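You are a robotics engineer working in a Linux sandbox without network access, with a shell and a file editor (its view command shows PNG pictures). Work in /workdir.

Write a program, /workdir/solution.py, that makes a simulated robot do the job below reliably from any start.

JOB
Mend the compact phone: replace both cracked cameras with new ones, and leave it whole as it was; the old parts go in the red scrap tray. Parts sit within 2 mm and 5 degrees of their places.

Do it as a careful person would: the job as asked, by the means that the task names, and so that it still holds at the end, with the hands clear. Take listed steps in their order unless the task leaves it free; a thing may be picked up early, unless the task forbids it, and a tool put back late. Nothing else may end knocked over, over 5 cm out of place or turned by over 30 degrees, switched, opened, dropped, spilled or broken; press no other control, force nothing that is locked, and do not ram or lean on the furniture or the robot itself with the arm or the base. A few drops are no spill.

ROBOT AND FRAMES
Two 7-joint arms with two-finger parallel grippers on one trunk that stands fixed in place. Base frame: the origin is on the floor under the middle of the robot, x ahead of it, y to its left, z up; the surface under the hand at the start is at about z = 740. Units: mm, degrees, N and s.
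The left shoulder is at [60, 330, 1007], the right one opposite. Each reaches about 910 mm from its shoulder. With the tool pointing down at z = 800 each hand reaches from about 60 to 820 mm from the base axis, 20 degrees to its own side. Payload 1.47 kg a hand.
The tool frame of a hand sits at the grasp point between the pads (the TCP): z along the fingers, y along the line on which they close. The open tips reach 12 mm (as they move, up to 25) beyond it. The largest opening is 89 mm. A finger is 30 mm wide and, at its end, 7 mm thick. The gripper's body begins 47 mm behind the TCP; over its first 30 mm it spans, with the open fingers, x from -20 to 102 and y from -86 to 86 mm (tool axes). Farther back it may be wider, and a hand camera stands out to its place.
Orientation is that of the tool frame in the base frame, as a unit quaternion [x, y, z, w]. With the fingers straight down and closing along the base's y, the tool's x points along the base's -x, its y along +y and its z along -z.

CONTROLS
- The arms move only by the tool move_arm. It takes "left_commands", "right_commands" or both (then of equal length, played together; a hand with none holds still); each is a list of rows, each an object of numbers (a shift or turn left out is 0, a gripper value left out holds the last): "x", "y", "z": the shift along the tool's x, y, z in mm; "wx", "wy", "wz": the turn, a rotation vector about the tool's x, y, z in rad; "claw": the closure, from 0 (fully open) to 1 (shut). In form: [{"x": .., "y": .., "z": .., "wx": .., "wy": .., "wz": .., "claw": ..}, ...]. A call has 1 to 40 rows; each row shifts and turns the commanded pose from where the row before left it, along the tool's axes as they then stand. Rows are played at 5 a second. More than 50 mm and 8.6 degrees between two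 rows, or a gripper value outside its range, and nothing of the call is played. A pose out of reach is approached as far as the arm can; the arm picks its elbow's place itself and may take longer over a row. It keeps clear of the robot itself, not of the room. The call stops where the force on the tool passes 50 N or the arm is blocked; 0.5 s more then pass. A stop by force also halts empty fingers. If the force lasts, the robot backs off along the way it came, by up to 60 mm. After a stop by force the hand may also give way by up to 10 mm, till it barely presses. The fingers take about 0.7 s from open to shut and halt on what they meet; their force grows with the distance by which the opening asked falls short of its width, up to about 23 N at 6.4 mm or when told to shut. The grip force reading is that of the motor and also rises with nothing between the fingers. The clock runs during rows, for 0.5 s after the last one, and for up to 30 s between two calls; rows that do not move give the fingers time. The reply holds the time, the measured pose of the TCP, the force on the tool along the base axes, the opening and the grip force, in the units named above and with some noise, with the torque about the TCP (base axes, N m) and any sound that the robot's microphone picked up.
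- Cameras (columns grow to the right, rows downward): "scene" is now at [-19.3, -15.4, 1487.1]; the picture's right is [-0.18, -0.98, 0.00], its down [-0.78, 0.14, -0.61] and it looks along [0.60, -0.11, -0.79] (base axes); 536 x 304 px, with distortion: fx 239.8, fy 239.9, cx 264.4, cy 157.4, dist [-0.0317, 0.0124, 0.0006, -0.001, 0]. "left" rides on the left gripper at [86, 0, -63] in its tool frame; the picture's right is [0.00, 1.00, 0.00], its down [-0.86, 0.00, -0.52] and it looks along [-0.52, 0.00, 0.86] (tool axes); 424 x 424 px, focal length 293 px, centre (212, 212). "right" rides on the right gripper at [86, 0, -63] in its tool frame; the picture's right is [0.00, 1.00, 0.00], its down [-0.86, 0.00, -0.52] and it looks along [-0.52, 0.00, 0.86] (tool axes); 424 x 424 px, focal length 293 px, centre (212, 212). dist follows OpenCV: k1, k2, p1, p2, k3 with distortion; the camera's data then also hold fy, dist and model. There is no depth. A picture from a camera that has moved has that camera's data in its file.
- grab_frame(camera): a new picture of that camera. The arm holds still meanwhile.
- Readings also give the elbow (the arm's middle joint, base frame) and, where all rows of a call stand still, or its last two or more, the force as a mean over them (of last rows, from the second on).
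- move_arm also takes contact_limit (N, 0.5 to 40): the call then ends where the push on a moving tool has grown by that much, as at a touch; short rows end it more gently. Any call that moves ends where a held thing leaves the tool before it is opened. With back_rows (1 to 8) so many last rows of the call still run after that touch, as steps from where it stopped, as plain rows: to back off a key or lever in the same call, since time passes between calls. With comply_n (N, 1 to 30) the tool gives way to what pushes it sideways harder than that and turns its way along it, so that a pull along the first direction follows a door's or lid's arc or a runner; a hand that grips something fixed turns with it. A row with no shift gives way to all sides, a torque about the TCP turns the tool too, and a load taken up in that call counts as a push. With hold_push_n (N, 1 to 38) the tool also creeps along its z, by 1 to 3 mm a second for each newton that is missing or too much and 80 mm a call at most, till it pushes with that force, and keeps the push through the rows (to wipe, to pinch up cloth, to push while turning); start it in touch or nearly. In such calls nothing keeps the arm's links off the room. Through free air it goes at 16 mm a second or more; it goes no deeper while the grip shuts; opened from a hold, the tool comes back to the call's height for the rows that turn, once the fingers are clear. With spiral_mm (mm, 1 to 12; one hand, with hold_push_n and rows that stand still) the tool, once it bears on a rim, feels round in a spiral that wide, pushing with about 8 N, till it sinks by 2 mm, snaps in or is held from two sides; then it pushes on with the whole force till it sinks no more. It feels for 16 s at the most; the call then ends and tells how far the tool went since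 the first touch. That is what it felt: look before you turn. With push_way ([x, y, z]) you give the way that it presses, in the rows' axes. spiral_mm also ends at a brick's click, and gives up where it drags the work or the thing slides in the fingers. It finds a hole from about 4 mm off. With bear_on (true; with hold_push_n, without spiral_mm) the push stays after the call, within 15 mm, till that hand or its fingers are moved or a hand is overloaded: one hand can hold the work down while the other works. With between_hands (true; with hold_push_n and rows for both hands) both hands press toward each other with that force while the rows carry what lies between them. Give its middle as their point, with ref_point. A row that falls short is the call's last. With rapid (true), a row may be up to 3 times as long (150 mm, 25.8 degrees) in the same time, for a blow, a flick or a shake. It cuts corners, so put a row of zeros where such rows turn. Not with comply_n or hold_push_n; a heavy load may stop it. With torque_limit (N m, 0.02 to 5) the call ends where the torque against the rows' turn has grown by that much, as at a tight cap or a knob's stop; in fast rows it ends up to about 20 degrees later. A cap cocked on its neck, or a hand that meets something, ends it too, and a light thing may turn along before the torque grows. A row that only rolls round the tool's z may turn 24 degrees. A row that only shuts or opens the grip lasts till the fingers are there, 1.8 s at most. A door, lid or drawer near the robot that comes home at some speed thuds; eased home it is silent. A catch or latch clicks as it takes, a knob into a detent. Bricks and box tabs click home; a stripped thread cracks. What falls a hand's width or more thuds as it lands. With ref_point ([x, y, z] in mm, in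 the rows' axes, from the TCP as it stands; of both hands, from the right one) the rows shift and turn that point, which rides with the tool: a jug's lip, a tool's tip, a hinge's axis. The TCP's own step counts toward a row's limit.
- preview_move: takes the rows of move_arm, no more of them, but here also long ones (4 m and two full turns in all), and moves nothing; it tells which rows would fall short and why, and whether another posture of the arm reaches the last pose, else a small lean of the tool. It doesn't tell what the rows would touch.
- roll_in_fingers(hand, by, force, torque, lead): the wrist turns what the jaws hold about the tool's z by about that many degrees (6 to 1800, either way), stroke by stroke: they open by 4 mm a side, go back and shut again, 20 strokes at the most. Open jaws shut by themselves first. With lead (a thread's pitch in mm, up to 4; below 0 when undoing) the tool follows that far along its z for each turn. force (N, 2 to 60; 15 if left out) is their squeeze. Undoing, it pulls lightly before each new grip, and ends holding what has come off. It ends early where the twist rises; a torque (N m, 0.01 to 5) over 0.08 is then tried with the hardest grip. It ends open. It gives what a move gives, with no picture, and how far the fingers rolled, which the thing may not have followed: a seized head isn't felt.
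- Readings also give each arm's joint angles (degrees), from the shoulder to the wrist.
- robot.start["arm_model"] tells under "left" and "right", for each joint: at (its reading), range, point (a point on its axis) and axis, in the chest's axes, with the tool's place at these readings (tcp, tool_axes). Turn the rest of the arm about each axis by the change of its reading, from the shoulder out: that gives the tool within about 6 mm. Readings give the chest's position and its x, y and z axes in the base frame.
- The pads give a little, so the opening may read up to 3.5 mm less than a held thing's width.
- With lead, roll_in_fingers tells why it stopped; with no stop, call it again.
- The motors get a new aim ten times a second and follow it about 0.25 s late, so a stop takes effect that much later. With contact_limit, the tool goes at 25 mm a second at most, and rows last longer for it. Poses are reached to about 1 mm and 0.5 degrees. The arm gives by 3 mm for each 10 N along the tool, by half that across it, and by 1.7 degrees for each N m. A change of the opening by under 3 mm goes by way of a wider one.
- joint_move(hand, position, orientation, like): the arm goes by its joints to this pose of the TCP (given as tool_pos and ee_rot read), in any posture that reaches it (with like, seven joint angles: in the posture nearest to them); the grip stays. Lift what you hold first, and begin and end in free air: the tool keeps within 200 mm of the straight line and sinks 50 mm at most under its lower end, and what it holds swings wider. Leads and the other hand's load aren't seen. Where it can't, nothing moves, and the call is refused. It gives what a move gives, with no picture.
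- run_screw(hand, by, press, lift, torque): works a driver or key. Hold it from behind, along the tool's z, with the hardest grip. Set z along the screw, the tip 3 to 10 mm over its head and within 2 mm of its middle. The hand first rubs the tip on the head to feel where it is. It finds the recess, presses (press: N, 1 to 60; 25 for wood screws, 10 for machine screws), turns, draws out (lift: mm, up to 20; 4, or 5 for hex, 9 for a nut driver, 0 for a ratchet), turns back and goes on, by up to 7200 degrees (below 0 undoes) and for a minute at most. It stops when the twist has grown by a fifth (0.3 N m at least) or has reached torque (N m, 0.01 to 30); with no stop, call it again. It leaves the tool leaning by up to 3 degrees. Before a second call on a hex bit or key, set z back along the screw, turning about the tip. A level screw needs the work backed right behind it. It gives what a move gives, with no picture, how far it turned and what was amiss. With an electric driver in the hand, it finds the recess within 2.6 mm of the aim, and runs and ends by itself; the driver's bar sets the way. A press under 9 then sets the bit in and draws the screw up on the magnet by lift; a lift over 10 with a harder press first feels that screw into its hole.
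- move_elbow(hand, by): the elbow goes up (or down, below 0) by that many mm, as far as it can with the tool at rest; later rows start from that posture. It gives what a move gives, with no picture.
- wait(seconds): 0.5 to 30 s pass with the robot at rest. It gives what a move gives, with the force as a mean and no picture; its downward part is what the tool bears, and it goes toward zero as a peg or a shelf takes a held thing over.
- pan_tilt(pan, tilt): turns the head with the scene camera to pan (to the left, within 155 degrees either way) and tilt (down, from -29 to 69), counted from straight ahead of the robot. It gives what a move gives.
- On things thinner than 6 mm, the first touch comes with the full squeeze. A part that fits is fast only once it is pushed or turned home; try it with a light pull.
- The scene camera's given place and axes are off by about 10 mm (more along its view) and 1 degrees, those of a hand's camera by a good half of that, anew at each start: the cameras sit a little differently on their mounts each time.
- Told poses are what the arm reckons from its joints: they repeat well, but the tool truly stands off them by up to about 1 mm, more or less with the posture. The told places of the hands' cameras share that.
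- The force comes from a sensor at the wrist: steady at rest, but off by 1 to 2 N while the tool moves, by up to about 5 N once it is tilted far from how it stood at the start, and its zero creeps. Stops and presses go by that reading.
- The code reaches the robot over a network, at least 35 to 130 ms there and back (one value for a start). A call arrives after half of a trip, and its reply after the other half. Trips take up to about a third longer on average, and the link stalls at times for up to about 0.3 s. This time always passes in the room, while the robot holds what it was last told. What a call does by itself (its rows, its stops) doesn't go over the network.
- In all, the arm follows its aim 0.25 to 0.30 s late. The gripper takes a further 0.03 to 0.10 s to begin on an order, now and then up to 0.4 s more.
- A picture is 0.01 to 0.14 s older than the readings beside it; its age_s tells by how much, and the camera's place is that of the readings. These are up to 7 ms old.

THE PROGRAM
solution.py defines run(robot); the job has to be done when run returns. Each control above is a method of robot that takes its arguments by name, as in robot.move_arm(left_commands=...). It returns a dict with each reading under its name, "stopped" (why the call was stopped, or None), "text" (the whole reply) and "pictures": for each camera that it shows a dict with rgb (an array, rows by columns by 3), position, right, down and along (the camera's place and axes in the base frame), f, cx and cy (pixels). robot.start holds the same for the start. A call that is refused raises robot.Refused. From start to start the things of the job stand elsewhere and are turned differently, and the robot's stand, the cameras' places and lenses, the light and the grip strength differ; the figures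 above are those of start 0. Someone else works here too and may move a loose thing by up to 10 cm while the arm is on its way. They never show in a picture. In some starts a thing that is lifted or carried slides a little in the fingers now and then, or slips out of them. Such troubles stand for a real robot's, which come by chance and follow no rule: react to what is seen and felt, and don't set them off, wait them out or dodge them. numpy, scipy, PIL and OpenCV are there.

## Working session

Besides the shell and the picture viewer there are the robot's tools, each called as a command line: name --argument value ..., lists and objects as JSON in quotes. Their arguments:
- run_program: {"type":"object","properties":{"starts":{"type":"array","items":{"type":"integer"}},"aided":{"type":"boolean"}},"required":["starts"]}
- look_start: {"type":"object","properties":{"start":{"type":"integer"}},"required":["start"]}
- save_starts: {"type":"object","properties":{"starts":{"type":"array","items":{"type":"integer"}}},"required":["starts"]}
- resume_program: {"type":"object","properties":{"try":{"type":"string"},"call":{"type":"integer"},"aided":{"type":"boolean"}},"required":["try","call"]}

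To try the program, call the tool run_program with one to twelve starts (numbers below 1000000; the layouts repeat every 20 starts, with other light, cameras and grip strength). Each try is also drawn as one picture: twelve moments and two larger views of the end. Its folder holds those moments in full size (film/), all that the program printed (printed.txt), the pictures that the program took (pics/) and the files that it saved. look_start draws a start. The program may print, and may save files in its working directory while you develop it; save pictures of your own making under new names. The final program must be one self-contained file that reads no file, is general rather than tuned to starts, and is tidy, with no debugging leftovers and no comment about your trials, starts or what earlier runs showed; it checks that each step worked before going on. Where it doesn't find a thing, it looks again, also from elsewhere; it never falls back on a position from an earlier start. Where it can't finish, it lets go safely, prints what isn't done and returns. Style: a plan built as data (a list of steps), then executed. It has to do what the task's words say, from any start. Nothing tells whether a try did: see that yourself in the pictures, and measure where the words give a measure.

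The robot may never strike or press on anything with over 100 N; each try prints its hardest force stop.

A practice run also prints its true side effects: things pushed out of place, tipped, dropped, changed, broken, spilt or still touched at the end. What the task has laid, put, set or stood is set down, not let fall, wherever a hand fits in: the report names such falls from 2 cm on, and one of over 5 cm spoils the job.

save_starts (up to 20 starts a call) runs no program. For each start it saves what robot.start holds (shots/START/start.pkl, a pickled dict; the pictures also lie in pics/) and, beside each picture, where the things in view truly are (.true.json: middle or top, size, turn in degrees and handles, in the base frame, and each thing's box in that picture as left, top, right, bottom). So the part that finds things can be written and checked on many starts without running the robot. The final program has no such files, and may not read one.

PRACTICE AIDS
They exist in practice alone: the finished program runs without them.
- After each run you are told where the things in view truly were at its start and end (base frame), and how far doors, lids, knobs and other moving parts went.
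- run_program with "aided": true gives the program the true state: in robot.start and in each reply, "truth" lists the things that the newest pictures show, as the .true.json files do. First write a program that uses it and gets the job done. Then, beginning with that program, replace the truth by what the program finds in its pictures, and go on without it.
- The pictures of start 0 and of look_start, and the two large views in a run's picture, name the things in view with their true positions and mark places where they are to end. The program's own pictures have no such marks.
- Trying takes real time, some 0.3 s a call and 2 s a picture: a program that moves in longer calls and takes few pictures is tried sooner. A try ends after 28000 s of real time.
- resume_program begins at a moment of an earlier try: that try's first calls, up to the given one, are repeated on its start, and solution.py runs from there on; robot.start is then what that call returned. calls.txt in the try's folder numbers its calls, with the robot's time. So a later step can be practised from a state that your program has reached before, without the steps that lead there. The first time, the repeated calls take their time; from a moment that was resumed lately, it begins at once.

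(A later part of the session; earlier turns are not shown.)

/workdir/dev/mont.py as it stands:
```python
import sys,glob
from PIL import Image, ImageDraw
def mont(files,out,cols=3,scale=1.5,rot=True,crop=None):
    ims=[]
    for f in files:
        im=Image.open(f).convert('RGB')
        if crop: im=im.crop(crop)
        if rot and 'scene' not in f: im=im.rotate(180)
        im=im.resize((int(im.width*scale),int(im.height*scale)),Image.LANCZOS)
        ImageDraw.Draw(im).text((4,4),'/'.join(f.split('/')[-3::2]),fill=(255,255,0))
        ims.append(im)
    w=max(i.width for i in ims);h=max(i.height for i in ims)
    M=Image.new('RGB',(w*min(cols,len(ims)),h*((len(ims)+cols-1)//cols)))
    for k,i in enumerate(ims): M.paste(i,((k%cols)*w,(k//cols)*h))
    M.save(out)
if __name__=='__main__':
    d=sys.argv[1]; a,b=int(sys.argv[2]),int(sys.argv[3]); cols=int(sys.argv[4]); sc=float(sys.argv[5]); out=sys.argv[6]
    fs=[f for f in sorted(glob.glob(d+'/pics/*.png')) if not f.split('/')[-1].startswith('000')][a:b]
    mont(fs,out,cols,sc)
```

```bash
cd /workdir; sed 's/\["right joints[^]]*\]"\]//; s/"right joints.*//' runs/004_start4/printed.txt | cut -c1-330; python3 dev/mont.py runs/004_start4 0 8 4 1 pics/m2.png
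```

```text
go t=1.8 [ 399.1  331.  1049.8] [ 0.    0.   -0.23] F [-0.1, 0.0, -0.1] T [0.0, -0.02, 0.02] gap 88.8 0.0 None ["left joints allow a turn about the tool's z of: [70.0, -360.0]"]
go t=5.0 [ 500.2 -100.5  899.6] [  0.     0.   -90.16] F [0.5, -0.8, 0.0] T [0.11, 0.06, 0.0] gap 88.8 0.1 None 
go t=6.5 [500.  -99.1 775.1] [ -0.16   0.   -89.92] F [0.4, -0.2, 0.6] T [0.04, 0.04, -0.01] gap 88.8 0.0 None 
gap89.0 t=7.3 [499.4 -99.2 774.9] [  0.     0.   -89.92] F [0.1, -0.2, 0.2] T [0.03, 0.02, 0.0] gap 88.8 0.0 None 
still t=8.5 [499.4 -99.2 774.9] [  0.     0.   -89.92] F [0.2, -0.5, 0.1] T [0.07, 0.04, 0.0] gap 88.8 0.0 None 
touch t=14.0 [499.6 -99.4 752.3] [  0.     0.   -89.92] F [0.4, -0.1, 0.0] T [0.02, 0.05, 0.0] gap 88.8 0.0 stopped in row 24 (right hand): the force on the tool changed by as much as was asked; the commanded pose now lies on the row's line, as far along as the tool got [
still t=15.2 [499.6 -99.4 752.3] [  0.     0.   -89.92] F [0.4, 0.0, -0.2] T [-0.01, 0.06, 0.0] gap 88.8 0.2 None 
go t=16.1 [ 499.4 -100.3  774.6] [  0.     0.   -89.92] F [0.3, 0.1, -0.2] T [-0.02, 0.06, -0.01] gap 88.8 0.2 None 
gap70.0 t=17.2 [ 499.6 -100.   774.6] [  0.     0.   -89.92] F [0.6, -0.2, -0.1] T [0.02, 0.09, -0.01] gap 70.0 0.1 None 
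still t=18.4 [ 499.6 -100.   774.6] [  0.     0.   -89.92] F [0.6, -0.2, -0.1] T [0.02, 0.09, -0.01] gap 70.0 0.1 None 
touch t=22.6 [500.4 -99.8 758.8] [  0.     0.   -89.92] F [0.5, 0.1, 0.7] T [0.01, 0.04, -0.01] gap 70.0 0.0 stopped in row 18 (right hand): the force on the tool changed by as much as was asked; the commanded pose now lies on the row's line, as far along as the tool got [
still t=23.8 [500.3 -99.8 758.8] [  0.     0.   -89.92] F [0.7, 0.1, 0.7] T [0.02, 0.04, -0.01] gap 70.0 0.0 None 
go t=24.8 [ 499.5 -100.2  774.5] [-8.000e-02  8.000e-02 -8.992e+01] F [0.3, -0.3, 0.2] T [0.04, 0.04, 0.0] gap 70.0 0.0 None 
gap60.0 t=25.8 [ 499.6 -100.3  774.7] [-8.000e-02  8.000e-02 -8.992e+01] F [0.1, -0.4, 0.1] T [0.06, 0.01, -0.01] gap 60.0 0.0 None 
still t=27.0 [ 499.6 -100.3  774.7] [-8.000e-02  8.000e-02 -8.992e+01] F [-0.1, -0.3, 0.2] T [0.05, -0.01, 0.0] gap 60.0 0.0 None 
touch t=30.8 [499.7 -99.9 761.1] [  0.     0.   -89.92] F [0.0, -0.5, 0.2] T [0.05, -0.03, 0.0] gap 60.0 0.1 stopped in row 16 (right hand): the force on the tool changed by as much as was asked; the commanded pose now lies on the row's line, as far along as the tool got [
still t=32.1 [499.6 -99.9 761.1] [-8.000e-02  8.000e-02 -8.992e+01] F [-0.1, -0.3, 0.2] T [0.02, -0.03, 0.0] gap 60.0 0.0 None 
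go t=33.1 [499.3 -99.8 774.7] [-8.000e-02  8.000e-02 -8.992e+01] F [0.4, -0.4, -0.1] T [0.05, 0.06, -0.01] gap 60.0 0.1 None 
gap50.0 t=34.1 [499.6 -99.9 774.8] [-8.000e-02  8.000e-02 -8.992e+01] F [0.3, -0.6, 0.0] T [0.09, 0.05, -0.01] gap 50.0 0.1 None 
still t=35.4 [499.6 -99.9 774.8] [-8.000e-02  8.000e-02 -8.992e+01] F [0.3, -0.6, 0.1] T [0.08, 0.04, -0.01] gap 50.0 0.1 None 
touch t=38.7 [ 500.1 -100.2  762.9] [-8.000e-02  8.000e-02 -8.992e+01] F [0.2, 0.0, 0.3] T [0.02, 0.02, -0.01] gap 50.0 0.0 stopped in row 14 (right hand): the force on the tool changed by as much as was asked; the commanded pose now lies on the row's line, as far along as the tool got [
still t=39.9 [ 500.1 -100.3  762.9] [-8.000e-02  8.000e-02 -8.992e+01] F [0.2, -0.3, 0.2] T [0.05, 0.04, -0.01] gap 50.0 0.1 None 
go t=40.8 [ 499.5 -100.6  774.6] [ 8.0e-02 -2.4e-01 -9.0e+01] F [0.1, -0.9, -0.1] T [0.1, 0.01, -0.01] gap 50.0 0.1 None 
gap35.0 t=41.9 [ 499.3 -100.   774.9] [ 8.000e-02 -2.400e-01 -8.992e+01] F [0.4, -0.3, 0.0] T [0.05, 0.05, -0.01] gap 34.8 0.1 None 
still t=43.1 [ 499.4 -100.   774.9] [ 8.000e-02 -2.400e-01 -8.992e+01] F [0.4, -0.3, 0.0] T [0.04, 0.06, -0.01] gap 34.8 0.1 None 
touch t=46.1 [500.1 -99.8 764.6] [ 8.000e-02 -2.400e-01 -8.992e+01] F [0.1, -0.4, 0.4] T [0.04, 0.03, 0.0] gap 34.8 0.6 stopped in row 12 (right hand): the force on the tool changed by as much as was asked; the commanded pose now lies on the row's line, as far along as the tool got [
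still t=47.4 [500.2 -99.8 764.6] [ 8.000e-02 -2.400e-01 -8.992e+01] F [0.0, -0.3, 0.1] T [0.04, 0.01, 0.0] gap 34.8 0.3 None 
go t=48.3 [ 499.6 -100.1  774.8] [ 8.00e-02  2.40e-01 -9.04e+01] F [0.2, -0.4, 0.2] T [0.05, 0.02, -0.01] gap 34.8 0.1 None 
gap20.0 t=49.4 [ 499.8 -100.   775. ] [  0.24   0.24 -90.4 ] F [0.3, -0.6, 0.0] T [0.08, 0.03, -0.01] gap 20.0 0.0 None 
still t=50.6 [ 499.8 -100.   775. ] [  0.24   0.24 -90.4 ] F [0.4, -0.6, -0.1] T [0.09, 0.05, 0.0] gap 20.0 0.0 None 
touch t=53.6 [499.4 -99.7 765.2] [ 8.000e-02  2.400e-01 -9.049e+01] F [0.2, -0.3, 0.3] T [0.03, 0.05, 0.0] gap 20.0 0.1 stopped in row 12 (right hand): the force on the tool changed by as much as was asked; the commanded pose now lies on the row's line, as far along as the tool got [
still t=54.8 [499.5 -99.6 765.2] [ 8.00e-02  2.40e-01 -9.04e+01] F [0.4, -0.3, 0.1] T [0.03, 0.06, 0.0] gap 20.0 0.2 None 
go t=55.8 [ 500.3 -100.7  775.1] [ 8.000e-02 -2.400e-01 -8.968e+01] F [0.0, -0.1, 0.2] T [0.02, 0.0, -0.01] gap 20.0 0.0 None 
gap13.0 t=56.8 [ 500.4 -100.6  775.1] [ 8.000e-02 -2.400e-01 -8.968e+01] F [0.1, -0.2, 0.2] T [0.03, 0.01, -0.01] gap 12.8 0.1 None 
still t=58.0 [ 500.4 -100.6  775. ] [ 8.000e-02 -2.400e-01 -8.968e+01] F [0.1, 0.0, 0.2] T [-0.01, 0.01, -0.01] gap 12.8 0.0 None 
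touch t=61.1 [ 500.1 -100.1  765.5] [ -0.    -0.32 -89.68] F [0.1, -0.3, 0.3] T [0.03, 0.04, -0.01] gap 12.8 0.3 stopped in row 12 (right hand): the force on the tool changed by as much as was asked; the commanded pose now lies on the row's line, as far along as the tool got [
still t=62.4 [ 500.2 -100.   765.5] [ 8.000e-02 -2.400e-01 -8.968e+01] F [0.2, -0.3, 0.1] T [0.01, 0.05, 0.0] gap 12.8 0.1 None 
go t=63.3 [ 499.8 -100.2  774.9] [ 8.000e-02  2.400e-01 -9.016e+01] F [0.3, -0.1, 0.4] T [0.02, 0.04, -0.01] gap 12.8 0.0 None 
gap0.0 t=64.3 [ 499.5 -100.5  774.7] [ 8.000e-02  2.400e-01 -9.016e+01] F [0.3, -0.2, 0.3] T [0.04, 0.04, -0.01] gap 0.0 22.7 None 
still t=65.5 [ 499.5 -100.5  774.7] [ 8.000e-02  2.400e-01 -9.016e+01] F [0.2, -0.3, 0.2] T [0.04, 0.03, -0.01] gap 0.0 22.6 None 
touch t=68.6 [ 500.  -100.9  764.5] [ 8.000e-02  8.000e-02 -9.016e+01] F [-0.2, -0.2, 0.2] T [0.04, -0.01, 0.0] gap 0.0 23.0 stopped in row 12 (right hand): the force on the tool changed by as much as was asked; the commanded pose now lies on the row's line, as far along as the tool got [
still t=69.9 [ 500.  -100.9  764.5] [ 8.000e-02  2.400e-01 -9.016e+01] F [-0.1, -0.4, 0.0] T [0.04, -0.01, -0.01] gap 0.0 22.2 None 
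go t=70.9 [500.2 -99.9 800.3] [ 8.0e-02 -2.4e-01 -9.0e+01] F [0.9, 0.1, 0.2] T [-0.02, 0.12, 0.0] gap 0.0 22.5 None 
zero t=71.8 [500.  -99.9 799.8] [  0.    -0.32 -90.  ] F [0.8, -0.1, 0.3] T [0.01, 0.11, -0.01] gap 0.0 22.8 None 
zero t=72.6 [500.  -99.9 799.8] [  0.    -0.32 -90.  ] F [0.6, 0.0, 0.4] T [-0.01, 0.09, -0.01] gap 0.0 22.9 None 
zero t=73.4 [500.  -99.9 799.8] [  0.    -0.32 -90.  ] F [0.5, 0.0, 0.2] T [-0.01, 0.07, -0.01] gap 0.0 22.6 None 
zero t=74.3 [500.  -99.8 799.8] [  0.    -0.32 -90.  ] F [0.5, -0.1, 0.2] T [0.0, 0.07, -0.01] gap 0.0 22.2 None 
zero t=75.1 [500.  -99.9 799.8] [  0.    -0.32 -90.  ] F [0.5, 0.0, 0.2] T [0.0, 0.06, -0.01] gap 0.0 22.9 None 
zero t=75.9 [500.  -99.9 799.8] [  0.    -0.32 -90.  ] F [0.4, -0.3, 0.2] T [0.03, 0.05, -0.01] gap 0.0 22.6 None 
x.3 t=76.8 [500.  -99.1 800.1] [  0.    -0.32 -90.  ] F [0.2, -0.4, 0.5] T [0.05, 0.02, 0.0] gap 0.0 22.5 None 
x.3 t=77.6 [500.  -99.2 800.1] [  0.    -0.32 -90.  ] F [0.3, -0.4, 0.3] T [0.06, 0.04, 0.0] gap 0.0 22.5 None 
x.3 t=78.4 [500.  -99.2 800.1] [  0.    -0.32 -90.  ] F [0.3, -0.4, 0.4] T [0.05, 0.04, 0.0] gap 0.0 23.2 None 
x.3 t=79.2 [500.  -97.7 800.1] [  0.    -0.32 -90.  ] F [0.5, -0.1, 0.4] T [0.02, 0.06, 0.0] gap 0.0 22.8 None 
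x.3 t=80.1 [500.  -97.8 800.1] [  0.    -0.32 -90.  ] F [0.5, -0.2, 0.3] T [0.03, 0.05, -0.01] gap 0.0 23.1 None 
x.3 t=80.9 [500.  -97.8 800.1] [  0.    -0.32 -90.  ] F [0.4, -0.1, 0.1] T [0.02, 0.05, 0.0] gap 0.0 22.3 None 
y.3 t=81.7 [500.  -97.8 800.1] [  0.    -0.32 -90.  ] F [0.3, -0.2, 0.3] T [0.03, 0.03, 0.0] gap 0.0 22.3 None 
y.3 t=82.5 [500.  -97.8 800.1] [  0.    -0.32 -90.  ] F [0.3, -0.2, 0.3] T [0.03, 0.04, -0.01] gap 0.0 22.5 None 
y.3 t=83.4 [501.2 -97.9 799.9] [  0.    -0.32 -90.  ] F [0.4, -0.1, -0.1] T [0.01, 0.04, -0.01] gap 0.0 22.6 None 
y.3 t=84.2 [501.2 -97.9 799.9] [  0.    -0.32 -90.  ] F [0.2, -0.1, -0.1] T [0.0, 0.02, -0.01] gap 0.0 23.3 None 
y.3 t=85.0 [501.2 -97.8 799.9] [  0.    -0.32 -90.  ] F [0.2, -0.1, 0.0] T [0.01, 0.02, 0.0] gap 0.0 22.9 None 
y.3 t=85.9 [501.7 -97.7 799.8] [  0.    -0.32 -90.  ] F [0.5, -0.3, 0.1] T [0.03, 0.08, 0.0] gap 0.0 22.6 None 
z.3 t=86.7 [501.7 -97.6 800. ] [  0.    -0.32 -90.  ] F [0.6, 0.0, 0.1] T [-0.01, 0.08, 0.0] gap 0.0 22.8 None 
z.3 t=87.5 [501.6 -97.7 798.8] [  0.    -0.32 -90.  ] F [0.2, 0.0, 0.2] T [0.0, 0.02, 0.0] gap 0.0 22.3 None 
z.3 t=88.4 [501.6 -97.6 799. ] [  0.    -0.32 -90.  ] F [0.2, -0.1, 0.2] T [0.01, 0.02, -0.01] gap 0.0 22.8 None 
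z.3 t=89.2 [501.6 -97.7 799. ] [  0.    -0.32 -90.  ] F [0.2, 0.1, 0.2] T [-0.02, 0.01, -0.01] gap 0.0 22.8 None 
z.3 t=90.0 [501.6 -97.7 799. ] [  0.    -0.32 -90.  ] F [0.3, 0.0, 0.1] T [-0.01, 0.03, -0.01] gap 0.0 23.1 None 
z.3 t=90.8 [501.6 -97.7 797.7] [  0.    -0.32 -90.  ] F [0.2, 0.1, 0.4] T [-0.02, 0.01, -0.01] gap 0.0 22.2 None 
wz t=91.7 [501.6 -97.6 797.8] [  0.    -0.32 -90.  ] F [0.3, 0.2, 0.3] T [-0.04, 0.03, 0.0] gap 0.0 22.5 None 
wz t=92.5 [501.6 -97.6 797.8] [  0.    -0.32 -90.49] F [0.6, 0.1, 0.0] T [-0.01, 0.08, -0.01] gap 0.0 22.4 None 
wz t=93.3 [501.6 -97.7 797.7] [  0.    -0.32 -90.49] F [0.7, 0.1, -0.2] T [-0.03, 0.09, 0.0] gap 0.0 22.7 None 
wz t=94.2 [501.6 -97.6 797.9] [  0.    -0.32 -91.13] F [0.5, -0.1, -0.4] T [0.01, 0.06, -0.01] gap 0.0 23.2 None 
wz t=95.0 [501.6 -97.7 797.7] [  0.    -0.32 -90.97] F [0.4, -0.1, -0.3] T [0.01, 0.04, -0.01] gap 0.0 22.1 None 
wz t=95.8 [501.6 -97.7 797.8] [  0.    -0.32 -90.97] F [0.3, -0.1, -0.4] T [0.01, 0.04, -0.01] gap 0.0 22.7 None 
x30 t=97.4 [503.4 -68.8 798.5] [  0.    -0.32 -91.46] F [0.4, -0.4, -0.1] T [0.06, 0.05, 0.0] gap 0.0 22.6 None 
zero t=99.0 [502.4 -67.2 798.3] [  0.    -0.32 -91.46] F [0.4, -0.3, 0.1] T [0.04, 0.06, -0.01] gap 0.0 22.3 None 
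x-30 t=100.0 [502.1 -98.  798.5] [  0.    -0.16 -91.46] F [0.1, -0.3, 0.1] T [0.03, 0.01, -0.01] gap 0.0 22.7 None 
zero t=100.8 [502.1 -97.6 798.4] [  0.    -0.32 -91.46] F [0.2, -0.3, -0.2] T [0.05, 0.02, 0.0] gap 0.0 22.4 None 
x30 t=101.7 [502.8 -68.2 797.9] [ 1.000e-02 -4.900e-01 -9.146e+01] F [0.0, -0.1, 0.4] T [0.02, -0.02, -0.01] gap 0.0 23.0 None 
zero t=102.5 [502.3 -67.7 797.8] [  0.    -0.32 -91.46] F [0.0, -0.1, 0.5] T [0.01, -0.02, -0.01] gap 0.0 22.9 None 
x-30 t=103.3 [501.1 -97.1 798. ] [  0.    -0.16 -91.3 ] F [0.1, 0.1, 0.4] T [-0.02, 0.02, 0.0] gap 0.0 22.6 None 
zero t=104.2 [501.4 -97.6 797.9] [  0.    -0.32 -91.46] F [0.0, -0.2, 0.4] T [0.03, 0.0, 0.0] gap 0.0 22.7 None 
x30 t=105.1 [502.2 -67.2 797.7] [  0.    -0.32 -91.3 ] F [0.2, -0.7, 0.4] T [0.11, 0.01, 0.0] gap 0.0 22.1 None 
zero t=106.0 [502.3 -67.6 797.8] [  0.    -0.32 -91.46] F [-0.1, -0.6, 0.3] T [0.09, -0.03, 0.0] gap 0.0 22.5 None 
x-30 t=106.9 [501.7 -97.7 797.7] [  0.    -0.16 -91.46] F [0.4, 0.0, -0.1] T [-0.01, 0.05, 0.0] gap 0.0 22.2 None 
zero t=107.8 [501.7 -97.3 797.6] [  0.    -0.32 -91.3 ] F [0.4, -0.1, 0.1] T [0.01, 0.05, 0.0] gap 0.0 22.8 None 
y30 t=108.7 [532.  -98.  797.6] [ -0.16  -0.33 -91.3 ] F [0.5, 0.2, 0.0] T [-0.04, 0.05, 0.0] gap 0.0 22.8 None 
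zero t=109.5 [531.8 -98.3 797.4] [  0.    -0.32 -91.46] F [0.2, 0.3, 0.2] T [-0.05, 0.01, 0.0] gap 0.0 22.2 None 
y-30 t=110.5 [501.8 -97.7 797.9] [  0.    -0.16 -91.3 ] F [0.1, 0.1, -0.2] T [-0.02, 0.0, 0.0] gap 0.0 22.5 None 
zero t=111.3 [502.  -97.7 797.7] [  0.    -0.32 -91.46] F [0.4, -0.2, -0.2] T [0.02, 0.04, -0.01] gap 0.0 22.3 None 
y30 t=112.2 [531.6 -97.6 797.8] [ -0.16  -0.33 -91.3 ] F [0.1, -0.2, 0.3] T [0.04, 0.0, -0.01] gap 0.0 22.7 None 
zero t=113.0 [531.5 -98.2 798. ] [  0.    -0.32 -91.46] F [0.2, -0.6, 0.1] T [0.08, 0.02, -0.01] gap 0.0 22.1 None 
y-30 t=113.8 [501.8 -98.4 798.4] [  0.16  -0.16 -91.46] F [0.4, 0.1, 0.2] T [-0.03, 0.05, 0.0] gap 0.0 22.9 None 
zero t=114.7 [502.  -98.  798.2] [  0.    -0.32 -91.46] F [0.5, 0.0, -0.2] T [0.0, 0.06, 0.0] gap 0.0 22.2 None 
y30 t=115.5 [531.9 -98.2 798.3] [-8.00e-02 -2.40e-01 -9.13e+01] F [0.2, 0.2, 0.0] T [-0.02, 0.01, 0.0] gap 0.0 22.3 None 
zero t=116.3 [531.5 -98.6 798.3] [  0.    -0.32 -91.46] F [0.4, -0.2, 0.0] T [0.02, 0.04, 0.0] gap 0.0 22.2 None 
y-30 t=117.2 [501.4 -98.  797.8] [  0.    -0.16 -91.46] F [0.1, -0.2, 0.3] T [0.02, 0.01, -0.01] gap 0.0 22.2 None 
zero t=118.0 [501.7 -97.7 797.8] [  0.    -0.32 -91.3 ] F [0.2, 0.1, 0.5] T [-0.02, 0.02, -0.01] gap 0.0 22.5 None 
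```

View /workdir/pics/m2.png

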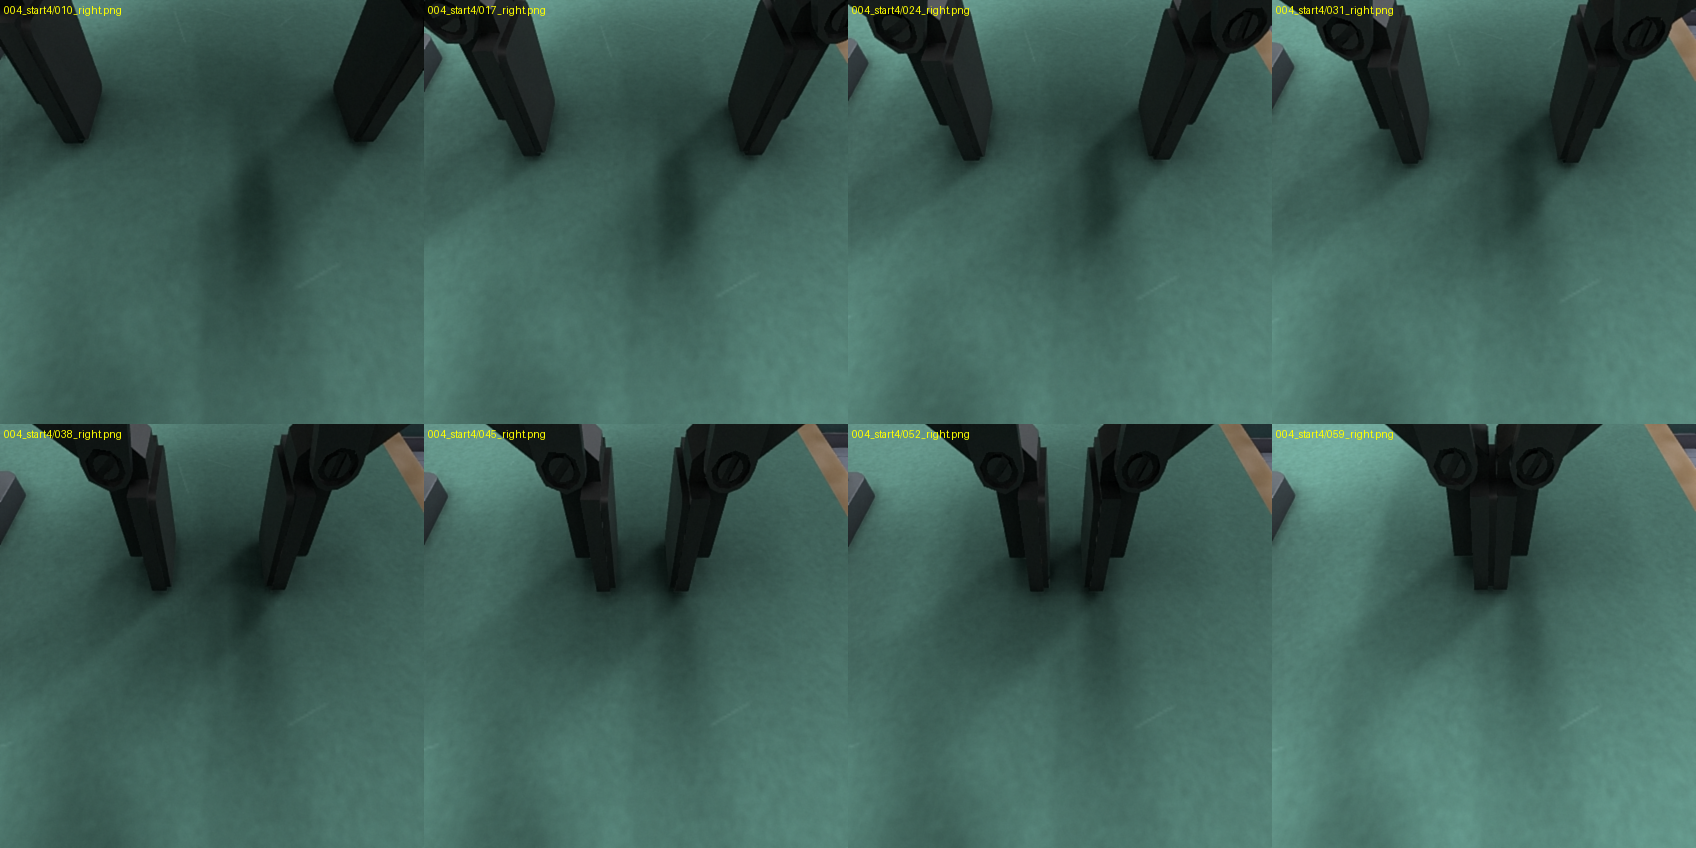

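```bash
cd /workdir; cat > dev/lib0.py <<'EOF'
import numpy as np, cv2, json, pickle
from scipy.spatial.transform import Rotation as Rot
np.set_printoptions(suppress=True,precision=2,linewidth=200)
DOWN = np.array([[-1.,0,0],[0,1,0],[0,0,-1]])
def Rz(d): return Rot.from_euler('z', d, degrees=True).as_matrix()
def Ry(d): return Rot.from_euler('y', d, degrees=True).as_matrix()
def Rx(d): return Rot.from_euler('x', d, degrees=True).as_matrix()
CAM = np.array([86.,0,-63]); CAMDIR=np.array([-0.517,0,0.856])
def tip(g): return float(np.interp(g,[0,13,20,35,50,60,70,80,89],[24.9,25.3,25.2,24.6,22.9,21.1,18.8,15.7,12.3]))
class H:
    def __init__(s, robot, side):
        s.r=robot; s.side=side; s.last=robot.start; s.n=0
        s.cp,s.cR=s.pose()
    def pose(s):
        return np.array(s.last[s.side+'_tool_pos'],float), Rot.from_quat(s.last[s.side+'_ee_rot']).as_matrix()
    def rows(s,p,R,step=40,ang=7):
        p0,R0=s.cp,s.cR
        p=np.array(p,float)
        rv=Rot.from_matrix(R0.T@R).as_rotvec()
        n=max(1,int(np.ceil(max(np.linalg.norm(p-p0)/step, np.degrees(np.linalg.norm(rv))/ang))))
        out=[];Rc=R0
        for i in range(n):
            d=Rc.T@(p-p0)/n
            out.append(dict(x=d[0],y=d[1],z=d[2],wx=rv[0]/n,wy=rv[1]/n,wz=rv[2]/n))
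            Rc=Rc@Rot.from_rotvec(rv/n).as_matrix()
        return [{k:float(v) for k,v in r.items()} for r in out]
    def play(s,rows,tag='',**kw):
        for i in range(0,len(rows),40):
            s.last=s.r.move_arm(**{s.side+'_commands':rows[i:i+40]},**kw)
            for r in rows[i:i+40]:
                s.cp=s.cp+s.cR@np.array([r.get(k,0) for k in 'xyz'])
                s.cR=s.cR@Rot.from_rotvec([r.get(k,0) for k in ('wx','wy','wz')]).as_matrix()
            if s.last['stopped'] or 'hold_push_n' in kw or 'comply_n' in kw or 'out of reach' in s.last['text']:
                s.cp=s.pose()[0]
                if 'out of reach' in s.last['text'] or 'comply_n' in kw: s.cR=s.pose()[1]
            s.show(tag)
            if s.last['stopped']: break
        return s.last
    def show(s,tag=''):
        l=s.last;h=s.side
        p,R=s.pose()
        e=Rot.from_matrix(R@DOWN.T).as_euler('xyz',degrees=True)
        extra=[x for x in l['text'].split('\n') if not x.startswith(('left_','right_','chest','clock','head','right joints','left joints'))]
        print(h[0],tag,'t=%.1f'%l['clock'],p,e,'F',l[h+'_wrist_force'],'T',l[h+'_wrist_torque'],'gap',l[h+'_finger_gap'],l[h+'_finger_force'],(l['stopped'] or '')[:90],extra or '')
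    def go(s,p,R=None,step=40,ang=7,claw=None,tag='go',hold=0,**kw):
        if R is None: R=s.cR
        rows=s.rows(p,R,step,ang)+[{}]*hold
        if claw is not None: rows[0]['claw']=claw
        return s.play(rows,tag,**kw)
    def by(s,d,**kw): return s.go(s.cp+np.array(d,float),**kw)
    def claw(s,c,tag='claw'):
        return s.play([dict(claw=c)],tag)
    def gap(s,g): return s.claw(1-g/89.,'gap%.1f'%g)
    def look(s,target,R,dist):
        cam=np.array(target,float)-R@CAMDIR*dist
        s.go(cam-R@CAM,R,tag='look',hold=1)
        return s.pic()
    def pic(s):
        r=s.r.grab_frame(camera=s.side)
        s.lastpic=r
        return r['pictures'][s.side]
    def truth(s,*names):
        for o in s.lastpic.get('truth',[]):
            if not names or any(n in o['name'] for n in names): print('   ',o)
EOF
cat > dev/e3.py <<'EOF'
def run(robot):
    h=H(robot,'right'); l=H(robot,'left')
    l.go([400,330,1050],DOWN)
    R=Rz(-90)@DOWN
    h.go([630,-50,900],R,claw=1-72/89)
    h.go([630,-50,820],R,hold=1); h.pic()
    h.go([630,-50,768.5+tip(60)],R,step=10,hold=2)
    h.pic()
    h.claw(1); h.play([{}]*2); h.pic()
    for i in range(12):
        h.by([0,0,1.0],hold=2,tag='pull')
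    h.pic()
    h.by([0,0,30],step=10); h.pic(); h.truth()
    h.by([0,0,60],step=20); h.pic(); h.truth()
    h.go([500,-50,870]); h.pic(); h.truth()
    h.go([500,-50,800],step=20)
    h.by([0,0,-40],step=1.5,contact_limit=3)
    h.pic(); h.truth()
    h.gap(72); h.pic(); h.truth()
    h.by([0,0,80]); h.gap(89); h.pic(); h.truth()
    P=np.array([630,-80,768.])
    h.look(P,R,140); h.truth()
    h.look(P,R@Ry(20),140); h.truth()
    h.look(P,R@Ry(-20),150); h.truth()
    h.go([600,-80,860],DOWN)
    h.look(P,DOWN,140); h.truth()
    h.look(P,Ry(-30)@DOWN,160); h.truth()
EOF
cat dev/lib0.py dev/e3.py > solution.py
```

```text
(no output)
```

run_program --starts '[4]' --aided true

```text
start 4: the program ran to its end; ended at 53 s after 47 calls; force stops 0; side effects: none; picture: runs/005_start4/film.png
truly, at the start (base frame, mm): fresh camera middle [599.0, -277.0, 755.0], turned -124.0 degrees; fresh camera middle [640.0, -305.0, 755.0], turned -124.0 degrees; back cover middle [630.0, -50.0, 771.0], turned -90.0 degrees; cracked camera middle [617.0, -97.0, 771.0], turned -90.0 degrees; cracked camera middle [643.0, -97.0, 771.0], turned -90.0 degrees; mend scrap top [680.0, 185.0, 744.0], turned -90.0 degrees; spares board middle [617.0, -295.0, 745.0], turned -124.0 degrees; compact phone leaflet middle [882.0, -130.0, 873.0], turned -78.0 degrees; red scrap tray middle [680.0, 185.0, 750.0], turned -90.0 degrees
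truly, at the end (base frame, mm): grey battery middle [630.0, -42.0, 769.0], turned -90.0 degrees; antenna cover middle [630.0, -91.0, 770.0], turned -90.0 degrees; back cover middle [500.0, -50.0, 745.0], turned -90.0 degrees; cracked camera middle [617.0, -97.0, 771.0], turned -90.0 degrees; cracked camera middle [643.0, -97.0, 771.0], turned -90.0 degrees; mend scrap top [680.0, 185.0, 744.0], turned -90.0 degrees; spares board middle [617.0, -295.0, 745.0], turned -124.0 degrees; compact phone leaflet middle [882.0, -130.0, 873.0], turned -78.0 degrees; red scrap tray middle [680.0, 185.0, 750.0], turned -90.0 degrees; front cover middle [538.0, 460.0, 749.0], turned -90.0 degrees; screen window middle [620.0, 428.0, 752.0], turned -90.0 degrees; fascia parts board middle [610.0, 460.0, 745.0], turned -90.0 degrees; number keypad middle [620.0, 496.0, 754.0], turned -90.0 degrees; call keypad middle [695.0, 418.0, 754.0], turned -90.0 degrees; small screen middle [695.0, 488.0, 753.0], turned -90.0 degrees
, 754.0], 'size': [13.0, 40.0, 6.0], 'yaw': -90.0, 'tilt': 0, 'foot_top_z': [751.0, 757.0]}
    {'name': 'small screen', 'centre': [695.0, 488.0, 753.0], 'size': [46.0, 36.0, 3.0], 'yaw': -90.0, 'tilt': 0, 'foot_top_z': [751.0, 754.0]}
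r look t=53.2 [594.7 -79.7 833.4] [  0.16 -29.91  -0.16] F [0.0, -0.4, -0.2] T [0.06, -0.04, 0.04] gap 88.8 0.0  
    {'name': 'grey battery', 'centre': [630.0, -42.0, 769.0], 'size': [74.0, 46.0, 6.0], 'yaw': -90.0, 'tilt': 0, 'foot_top_z': [766.0, 772.0]}
    {'name': 'antenna cover', 'centre': [630.0, -91.0, 770.0], 'size': [40.0, 46.0, 5.0], 'yaw': -90.0, 'tilt': 0, 'foot_top_z': [767.0, 772.0]}
    {'name': 'back cover', 'centre': [500.0, -50.0, 745.0], 'size': [136.0, 60.0, 9.0], 'yaw': -90.0, 'tilt': 0, 'foot_top_z': [740.0, 749.0]}
    {'name': 'cracked camera', 'centre': [617.0, -97.0, 771.0], 'size': [22.0, 13.0, 9.0], 'yaw': -90.0, 'tilt': 0, 'foot_top_z': [766.0, 775.0]}
    {'name': 'cracked camera', 'centre': [643.0, -97.0, 771.0], 'size': [22.0, 13.0, 9.0], 'yaw': -90.0, 'tilt': 0, 'foot_top_z': [766.0, 775.0]}
    {'name': 'mend scrap', 'top': [680.0, 185.0, 744.0], 'size': [114.0, 124.0], 'yaw': -90.0}
    {'name': 'spares board', 'centre': [617.0, -295.0, 745.0], 'size': [80.0, 110.0, 11.0], 'yaw': -124.0, 'tilt': 0, 'foot_top_z': [740.0, 751.0]}
    {'name': 'compact phone leaflet', 'centre': [882.0, -130.0, 873.0], 'size': [420.0, 193.0, 265.0], 'yaw': -78.0, 'tilt': 0, 'foot_top_z': [740.0, 1005.0]}
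    {'name': 'red scrap tray', 'centre': [680.0, 185.0, 750.0], 'size': [120.0, 130.0, 20.0], 'yaw': -90.0, 'tilt': 0, 'foot_top_z': [740.0, 760.0]}
    {'name': 'front cover', 'centre': [538.0, 460.0, 749.0], 'size': [118.0, 50.0, 10.0], 'yaw': -90.0, 'tilt': 0, 'foot_top_z': [744.0, 754.0]}
    {'name': 'screen window', 'centre': [620.0, 428.0, 752.0], 'size': [46.0, 40.0, 2.0], 'yaw': -90.0, 'tilt': 0, 'foot_top_z': [751.0, 752.0]}
    {'name': 'fascia parts board', 'centre': [610.0, 460.0, 745.0], 'size': [150.0, 250.0, 11.0], 'yaw': -90.0, 'tilt': 0, 'foot_top_z': [740.0, 751.0]}
    {'name': 'number keypad', 'centre': [620.0, 496.0, 754.0], 'size': [32.0, 40.0, 6.0], 'yaw': -90.0, 'tilt': 0, 'foot_top_z': [751.0, 757.0]}
    {'name': 'call keypad', 'centre': [695.0, 418.0, 754.0], 'size': [13.0, 40.0, 6.0], 'yaw': -90.0, 'tilt': 0, 'foot_top_z': [751.0, 757.0]}
    {'name': 'small screen', 'centre': [695.0, 488.0, 753.0], 'size': [46.0, 36.0, 3.0], 'yaw': -90.0, 'tilt': 0, 'foot_top_z': [751.0, 754.0]}
```

```bash
cd /workdir; grep -v -E "keypad|screen|front cover|fascia|leaflet|scrap|spares|fresh" runs/005_start4/printed.txt | cut -c1-260 | awk '!/^    /||!s[$0]++'; python3 dev/mont.py runs/005_start4 0 10 5 0.9 pics/m2.png;  python3 dev/mont.py runs/005_start4 10 15 3 1.5 pics/m3.png
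```

```text
l go t=1.8 [ 399.1  331.  1049.8] [ 0.    0.   -0.23] F [-0.1, 0.0, -0.1] T [0.0, -0.02, 0.02] gap 88.8 0.0  
r go t=5.0 [630.1 -50.6 899.1] [ -0.08  -0.08 -90.32] F [0.4, -0.8, 0.0] T [0.1, 0.05, -0.01] gap 72.0 0.1  
r go t=6.3 [629.8 -49.7 819.4] [ -0.16  -0.   -90.16] F [0.4, -0.4, 0.0] T [0.06, 0.06, 0.0] gap 72.0 0.0  
r go t=8.2 [629.7 -49.4 789.3] [ -0.16  -0.   -90.16] F [0.4, -0.4, 0.2] T [0.06, 0.06, 0.0] gap 72.0 0.0  
r claw t=9.8 [630.  -49.5 789.6] [  0.     0.   -90.16] F [0.2, -0.4, 0.2] T [0.05, 0.04, 0.0] gap 60.0 27.8  
r  t=10.9 [630.  -49.5 789.6] [  0.     0.   -90.16] F [0.1, -0.4, 0.2] T [0.04, 0.05, 0.0] gap 60.0 27.6  
r pull t=12.2 [630.  -49.5 789.6] [  0.     0.   -90.16] F [0.8, -0.1, -2.1] T [0.05, 0.0, 0.01] gap 60.0 27.4  
r pull t=13.4 [630.  -49.5 789.6] [  0.     0.   -90.16] F [1.0, 0.0, -4.9] T [0.06, -0.02, 0.0] gap 60.0 27.6  
r pull t=14.7 [630.  -49.5 789.6] [  0.     0.   -90.16] F [1.3, 0.1, -7.9] T [0.07, -0.02, 0.01] gap 60.0 27.1  
r pull t=15.9 [630.1 -49.4 793.3] [  0.     0.   -90.16] F [0.1, -0.4, 0.3] T [0.05, 0.01, -0.01] gap 60.0 28.2  ['heard: pop']
r pull t=17.1 [630.1 -49.6 793.9] [  0.     0.   -90.16] F [0.3, -0.4, -0.2] T [0.06, 0.04, -0.01] gap 60.0 27.4  
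r pull t=18.4 [630.1 -49.6 795.1] [  0.     0.   -90.16] F [0.4, -0.2, 0.0] T [0.03, 0.06, -0.01] gap 60.0 28.2  
r pull t=19.6 [630.3 -49.6 795.8] [  0.     0.   -90.16] F [0.7, -0.2, -0.1] T [0.03, 0.1, -0.01] gap 60.0 27.7  
r pull t=20.8 [630.4 -49.4 796.7] [  0.     0.   -90.16] F [0.3, -0.4, -0.3] T [0.06, 0.04, -0.01] gap 60.0 27.5  
r pull t=22.0 [630.5 -49.6 797.9] [  0.     0.   -90.16] F [0.3, -0.2, -0.2] T [0.02, 0.04, -0.01] gap 60.0 27.7  
r pull t=23.2 [630.4 -49.6 798.7] [  0.     0.   -90.16] F [0.4, 0.0, 0.0] T [0.0, 0.06, -0.01] gap 60.0 28.0  
r pull t=24.5 [630.2 -49.9 799.7] [  0.     0.   -90.16] F [0.2, -0.4, -0.1] T [0.05, 0.03, -0.01] gap 60.0 27.7  
r pull t=25.7 [630.3 -49.4 801.4] [  0.     0.   -90.16] F [-0.1, -0.3, -0.4] T [0.04, -0.01, -0.01] gap 60.0 27.9  
r go t=27.0 [629.6 -49.1 831.8] [  0.   0. -90.] F [-0.1, 0.0, 0.1] T [0.0, -0.02, 0.0] gap 60.0 27.9  
    {'name': 'back cover', 'centre': [630.0, -50.0, 813.0], 'size': [136.0, 60.0, 9.0], 'yaw': -90.0, 'tilt': 0, 'foot_top_z': [808.0, 818.0]}
r go t=28.4 [629.5 -49.9 890.7] [ -0.16  -0.   -90.16] F [0.3, 0.0, -0.3] T [0.01, 0.05, -0.01] gap 60.0 27.7  
    {'name': 'back cover', 'centre': [630.0, -50.0, 872.0], 'size': [136.0, 60.0, 9.0], 'yaw': -90.0, 'tilt': 0, 'foot_top_z': [867.0, 877.0]}
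r go t=29.9 [500.  -50.6 869.2] [  0.16   0.   -90.16] F [0.2, -0.3, -0.1] T [0.04, 0.03, 0.0] gap 60.0 27.5  
    {'name': 'grey battery', 'centre': [630.0, -42.0, 769.0], 'size': [74.0, 46.0, 6.0], 'yaw': -90.0, 'tilt': 0, 'foot_top_z': [766.0, 772.0]}
    {'name': 'antenna cover', 'centre': [630.0, -91.0, 770.0], 'size': [40.0, 46.0, 5.0], 'yaw': -90.0, 'tilt': 0, 'foot_top_z': [767.0, 772.0]}
    {'name': 'back cover', 'centre': [500.0, -51.0, 850.0], 'size': [136.0, 60.0, 9.0], 'yaw': -90.0, 'tilt': 0, 'foot_top_z': [845.0, 855.0]}
    {'name': 'cracked camera', 'centre': [617.0, -97.0, 771.0], 'size': [22.0, 13.0, 9.0], 'yaw': -90.0, 'tilt': 0, 'foot_top_z': [766.0, 775.0]}
    {'name': 'cracked camera', 'centre': [643.0, -97.0, 771.0], 'size': [22.0, 13.0, 9.0], 'yaw': -90.0, 'tilt': 0, 'foot_top_z': [766.0, 775.0]}
r go t=31.4 [499.7 -50.5 799.7] [  0.     0.   -90.16] F [0.0, -0.3, 0.0] T [0.03, 0.0, 0.0] gap 60.0 28.0  
r go t=37.5 [500.3 -49.7 763.6] [  0.     0.   -90.16] F [0.5, -0.7, 0.2] T [0.1, 0.08, 0.01] gap 60.0 27.8 stopped in row 27 (right hand): the force on the tool changed by as much as was asked; the ["stopped in row 27 (right hand): the force on the tool chang
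    {'name': 'back cover', 'centre': [500.0, -50.0, 745.0], 'size': [136.0, 60.0, 9.0], 'yaw': -90.0, 'tilt': 0, 'foot_top_z': [740.0, 749.0]}
r gap72.0 t=38.6 [499.5 -49.7 763.5] [  0.     0.   -90.16] F [0.3, -0.2, 0.1] T [0.02, 0.05, 0.0] gap 72.0 0.1  
r go t=39.9 [500.1 -50.  843.1] [ -0.     0.16 -90.16] F [0.5, -0.7, 0.0] T [0.08, 0.06, -0.01] gap 72.0 0.1  
r gap89.0 t=40.9 [499.2 -50.  843.3] [  0.     0.   -90.16] F [0.2, -0.3, 0.0] T [0.05, 0.02, -0.01] gap 88.8 0.0  
r look t=42.7 [629.8 -94.  824. ] [ -0.16  -0.   -90.08] F [0.1, 0.0, -0.1] T [-0.01, 0.01, -0.01] gap 88.8 0.0  
r look t=44.2 [ 629.6 -113.3  815.9] [  0.15  20.03 -90.05] F [-0.2, 0.1, 0.4] T [-0.06, -0.03, 0.0] gap 88.8 0.0  
r look t=46.3 [628.7 -65.6 831.9] [  0.07 -19.95 -89.93] F [0.1, -0.3, -0.2] T [0.03, -0.01, -0.03] gap 88.8 0.1  
r go t=49.9 [599.8 -81.2 860.5] [ 0.11 -0.11  0.34] F [0.4, -0.4, 0.1] T [0.05, 0.06, 0.0] gap 88.8 0.1  
r look t=51.2 [642.6 -80.1 824.3] [ 0.11 -0.11  0.23] F [0.2, -0.5, 0.3] T [0.08, 0.02, 0.0] gap 88.8 0.0  
r look t=53.2 [594.7 -79.7 833.4] [  0.16 -29.91  -0.16] F [0.0, -0.4, -0.2] T [0.06, -0.04, 0.04] gap 88.8 0.0  
```

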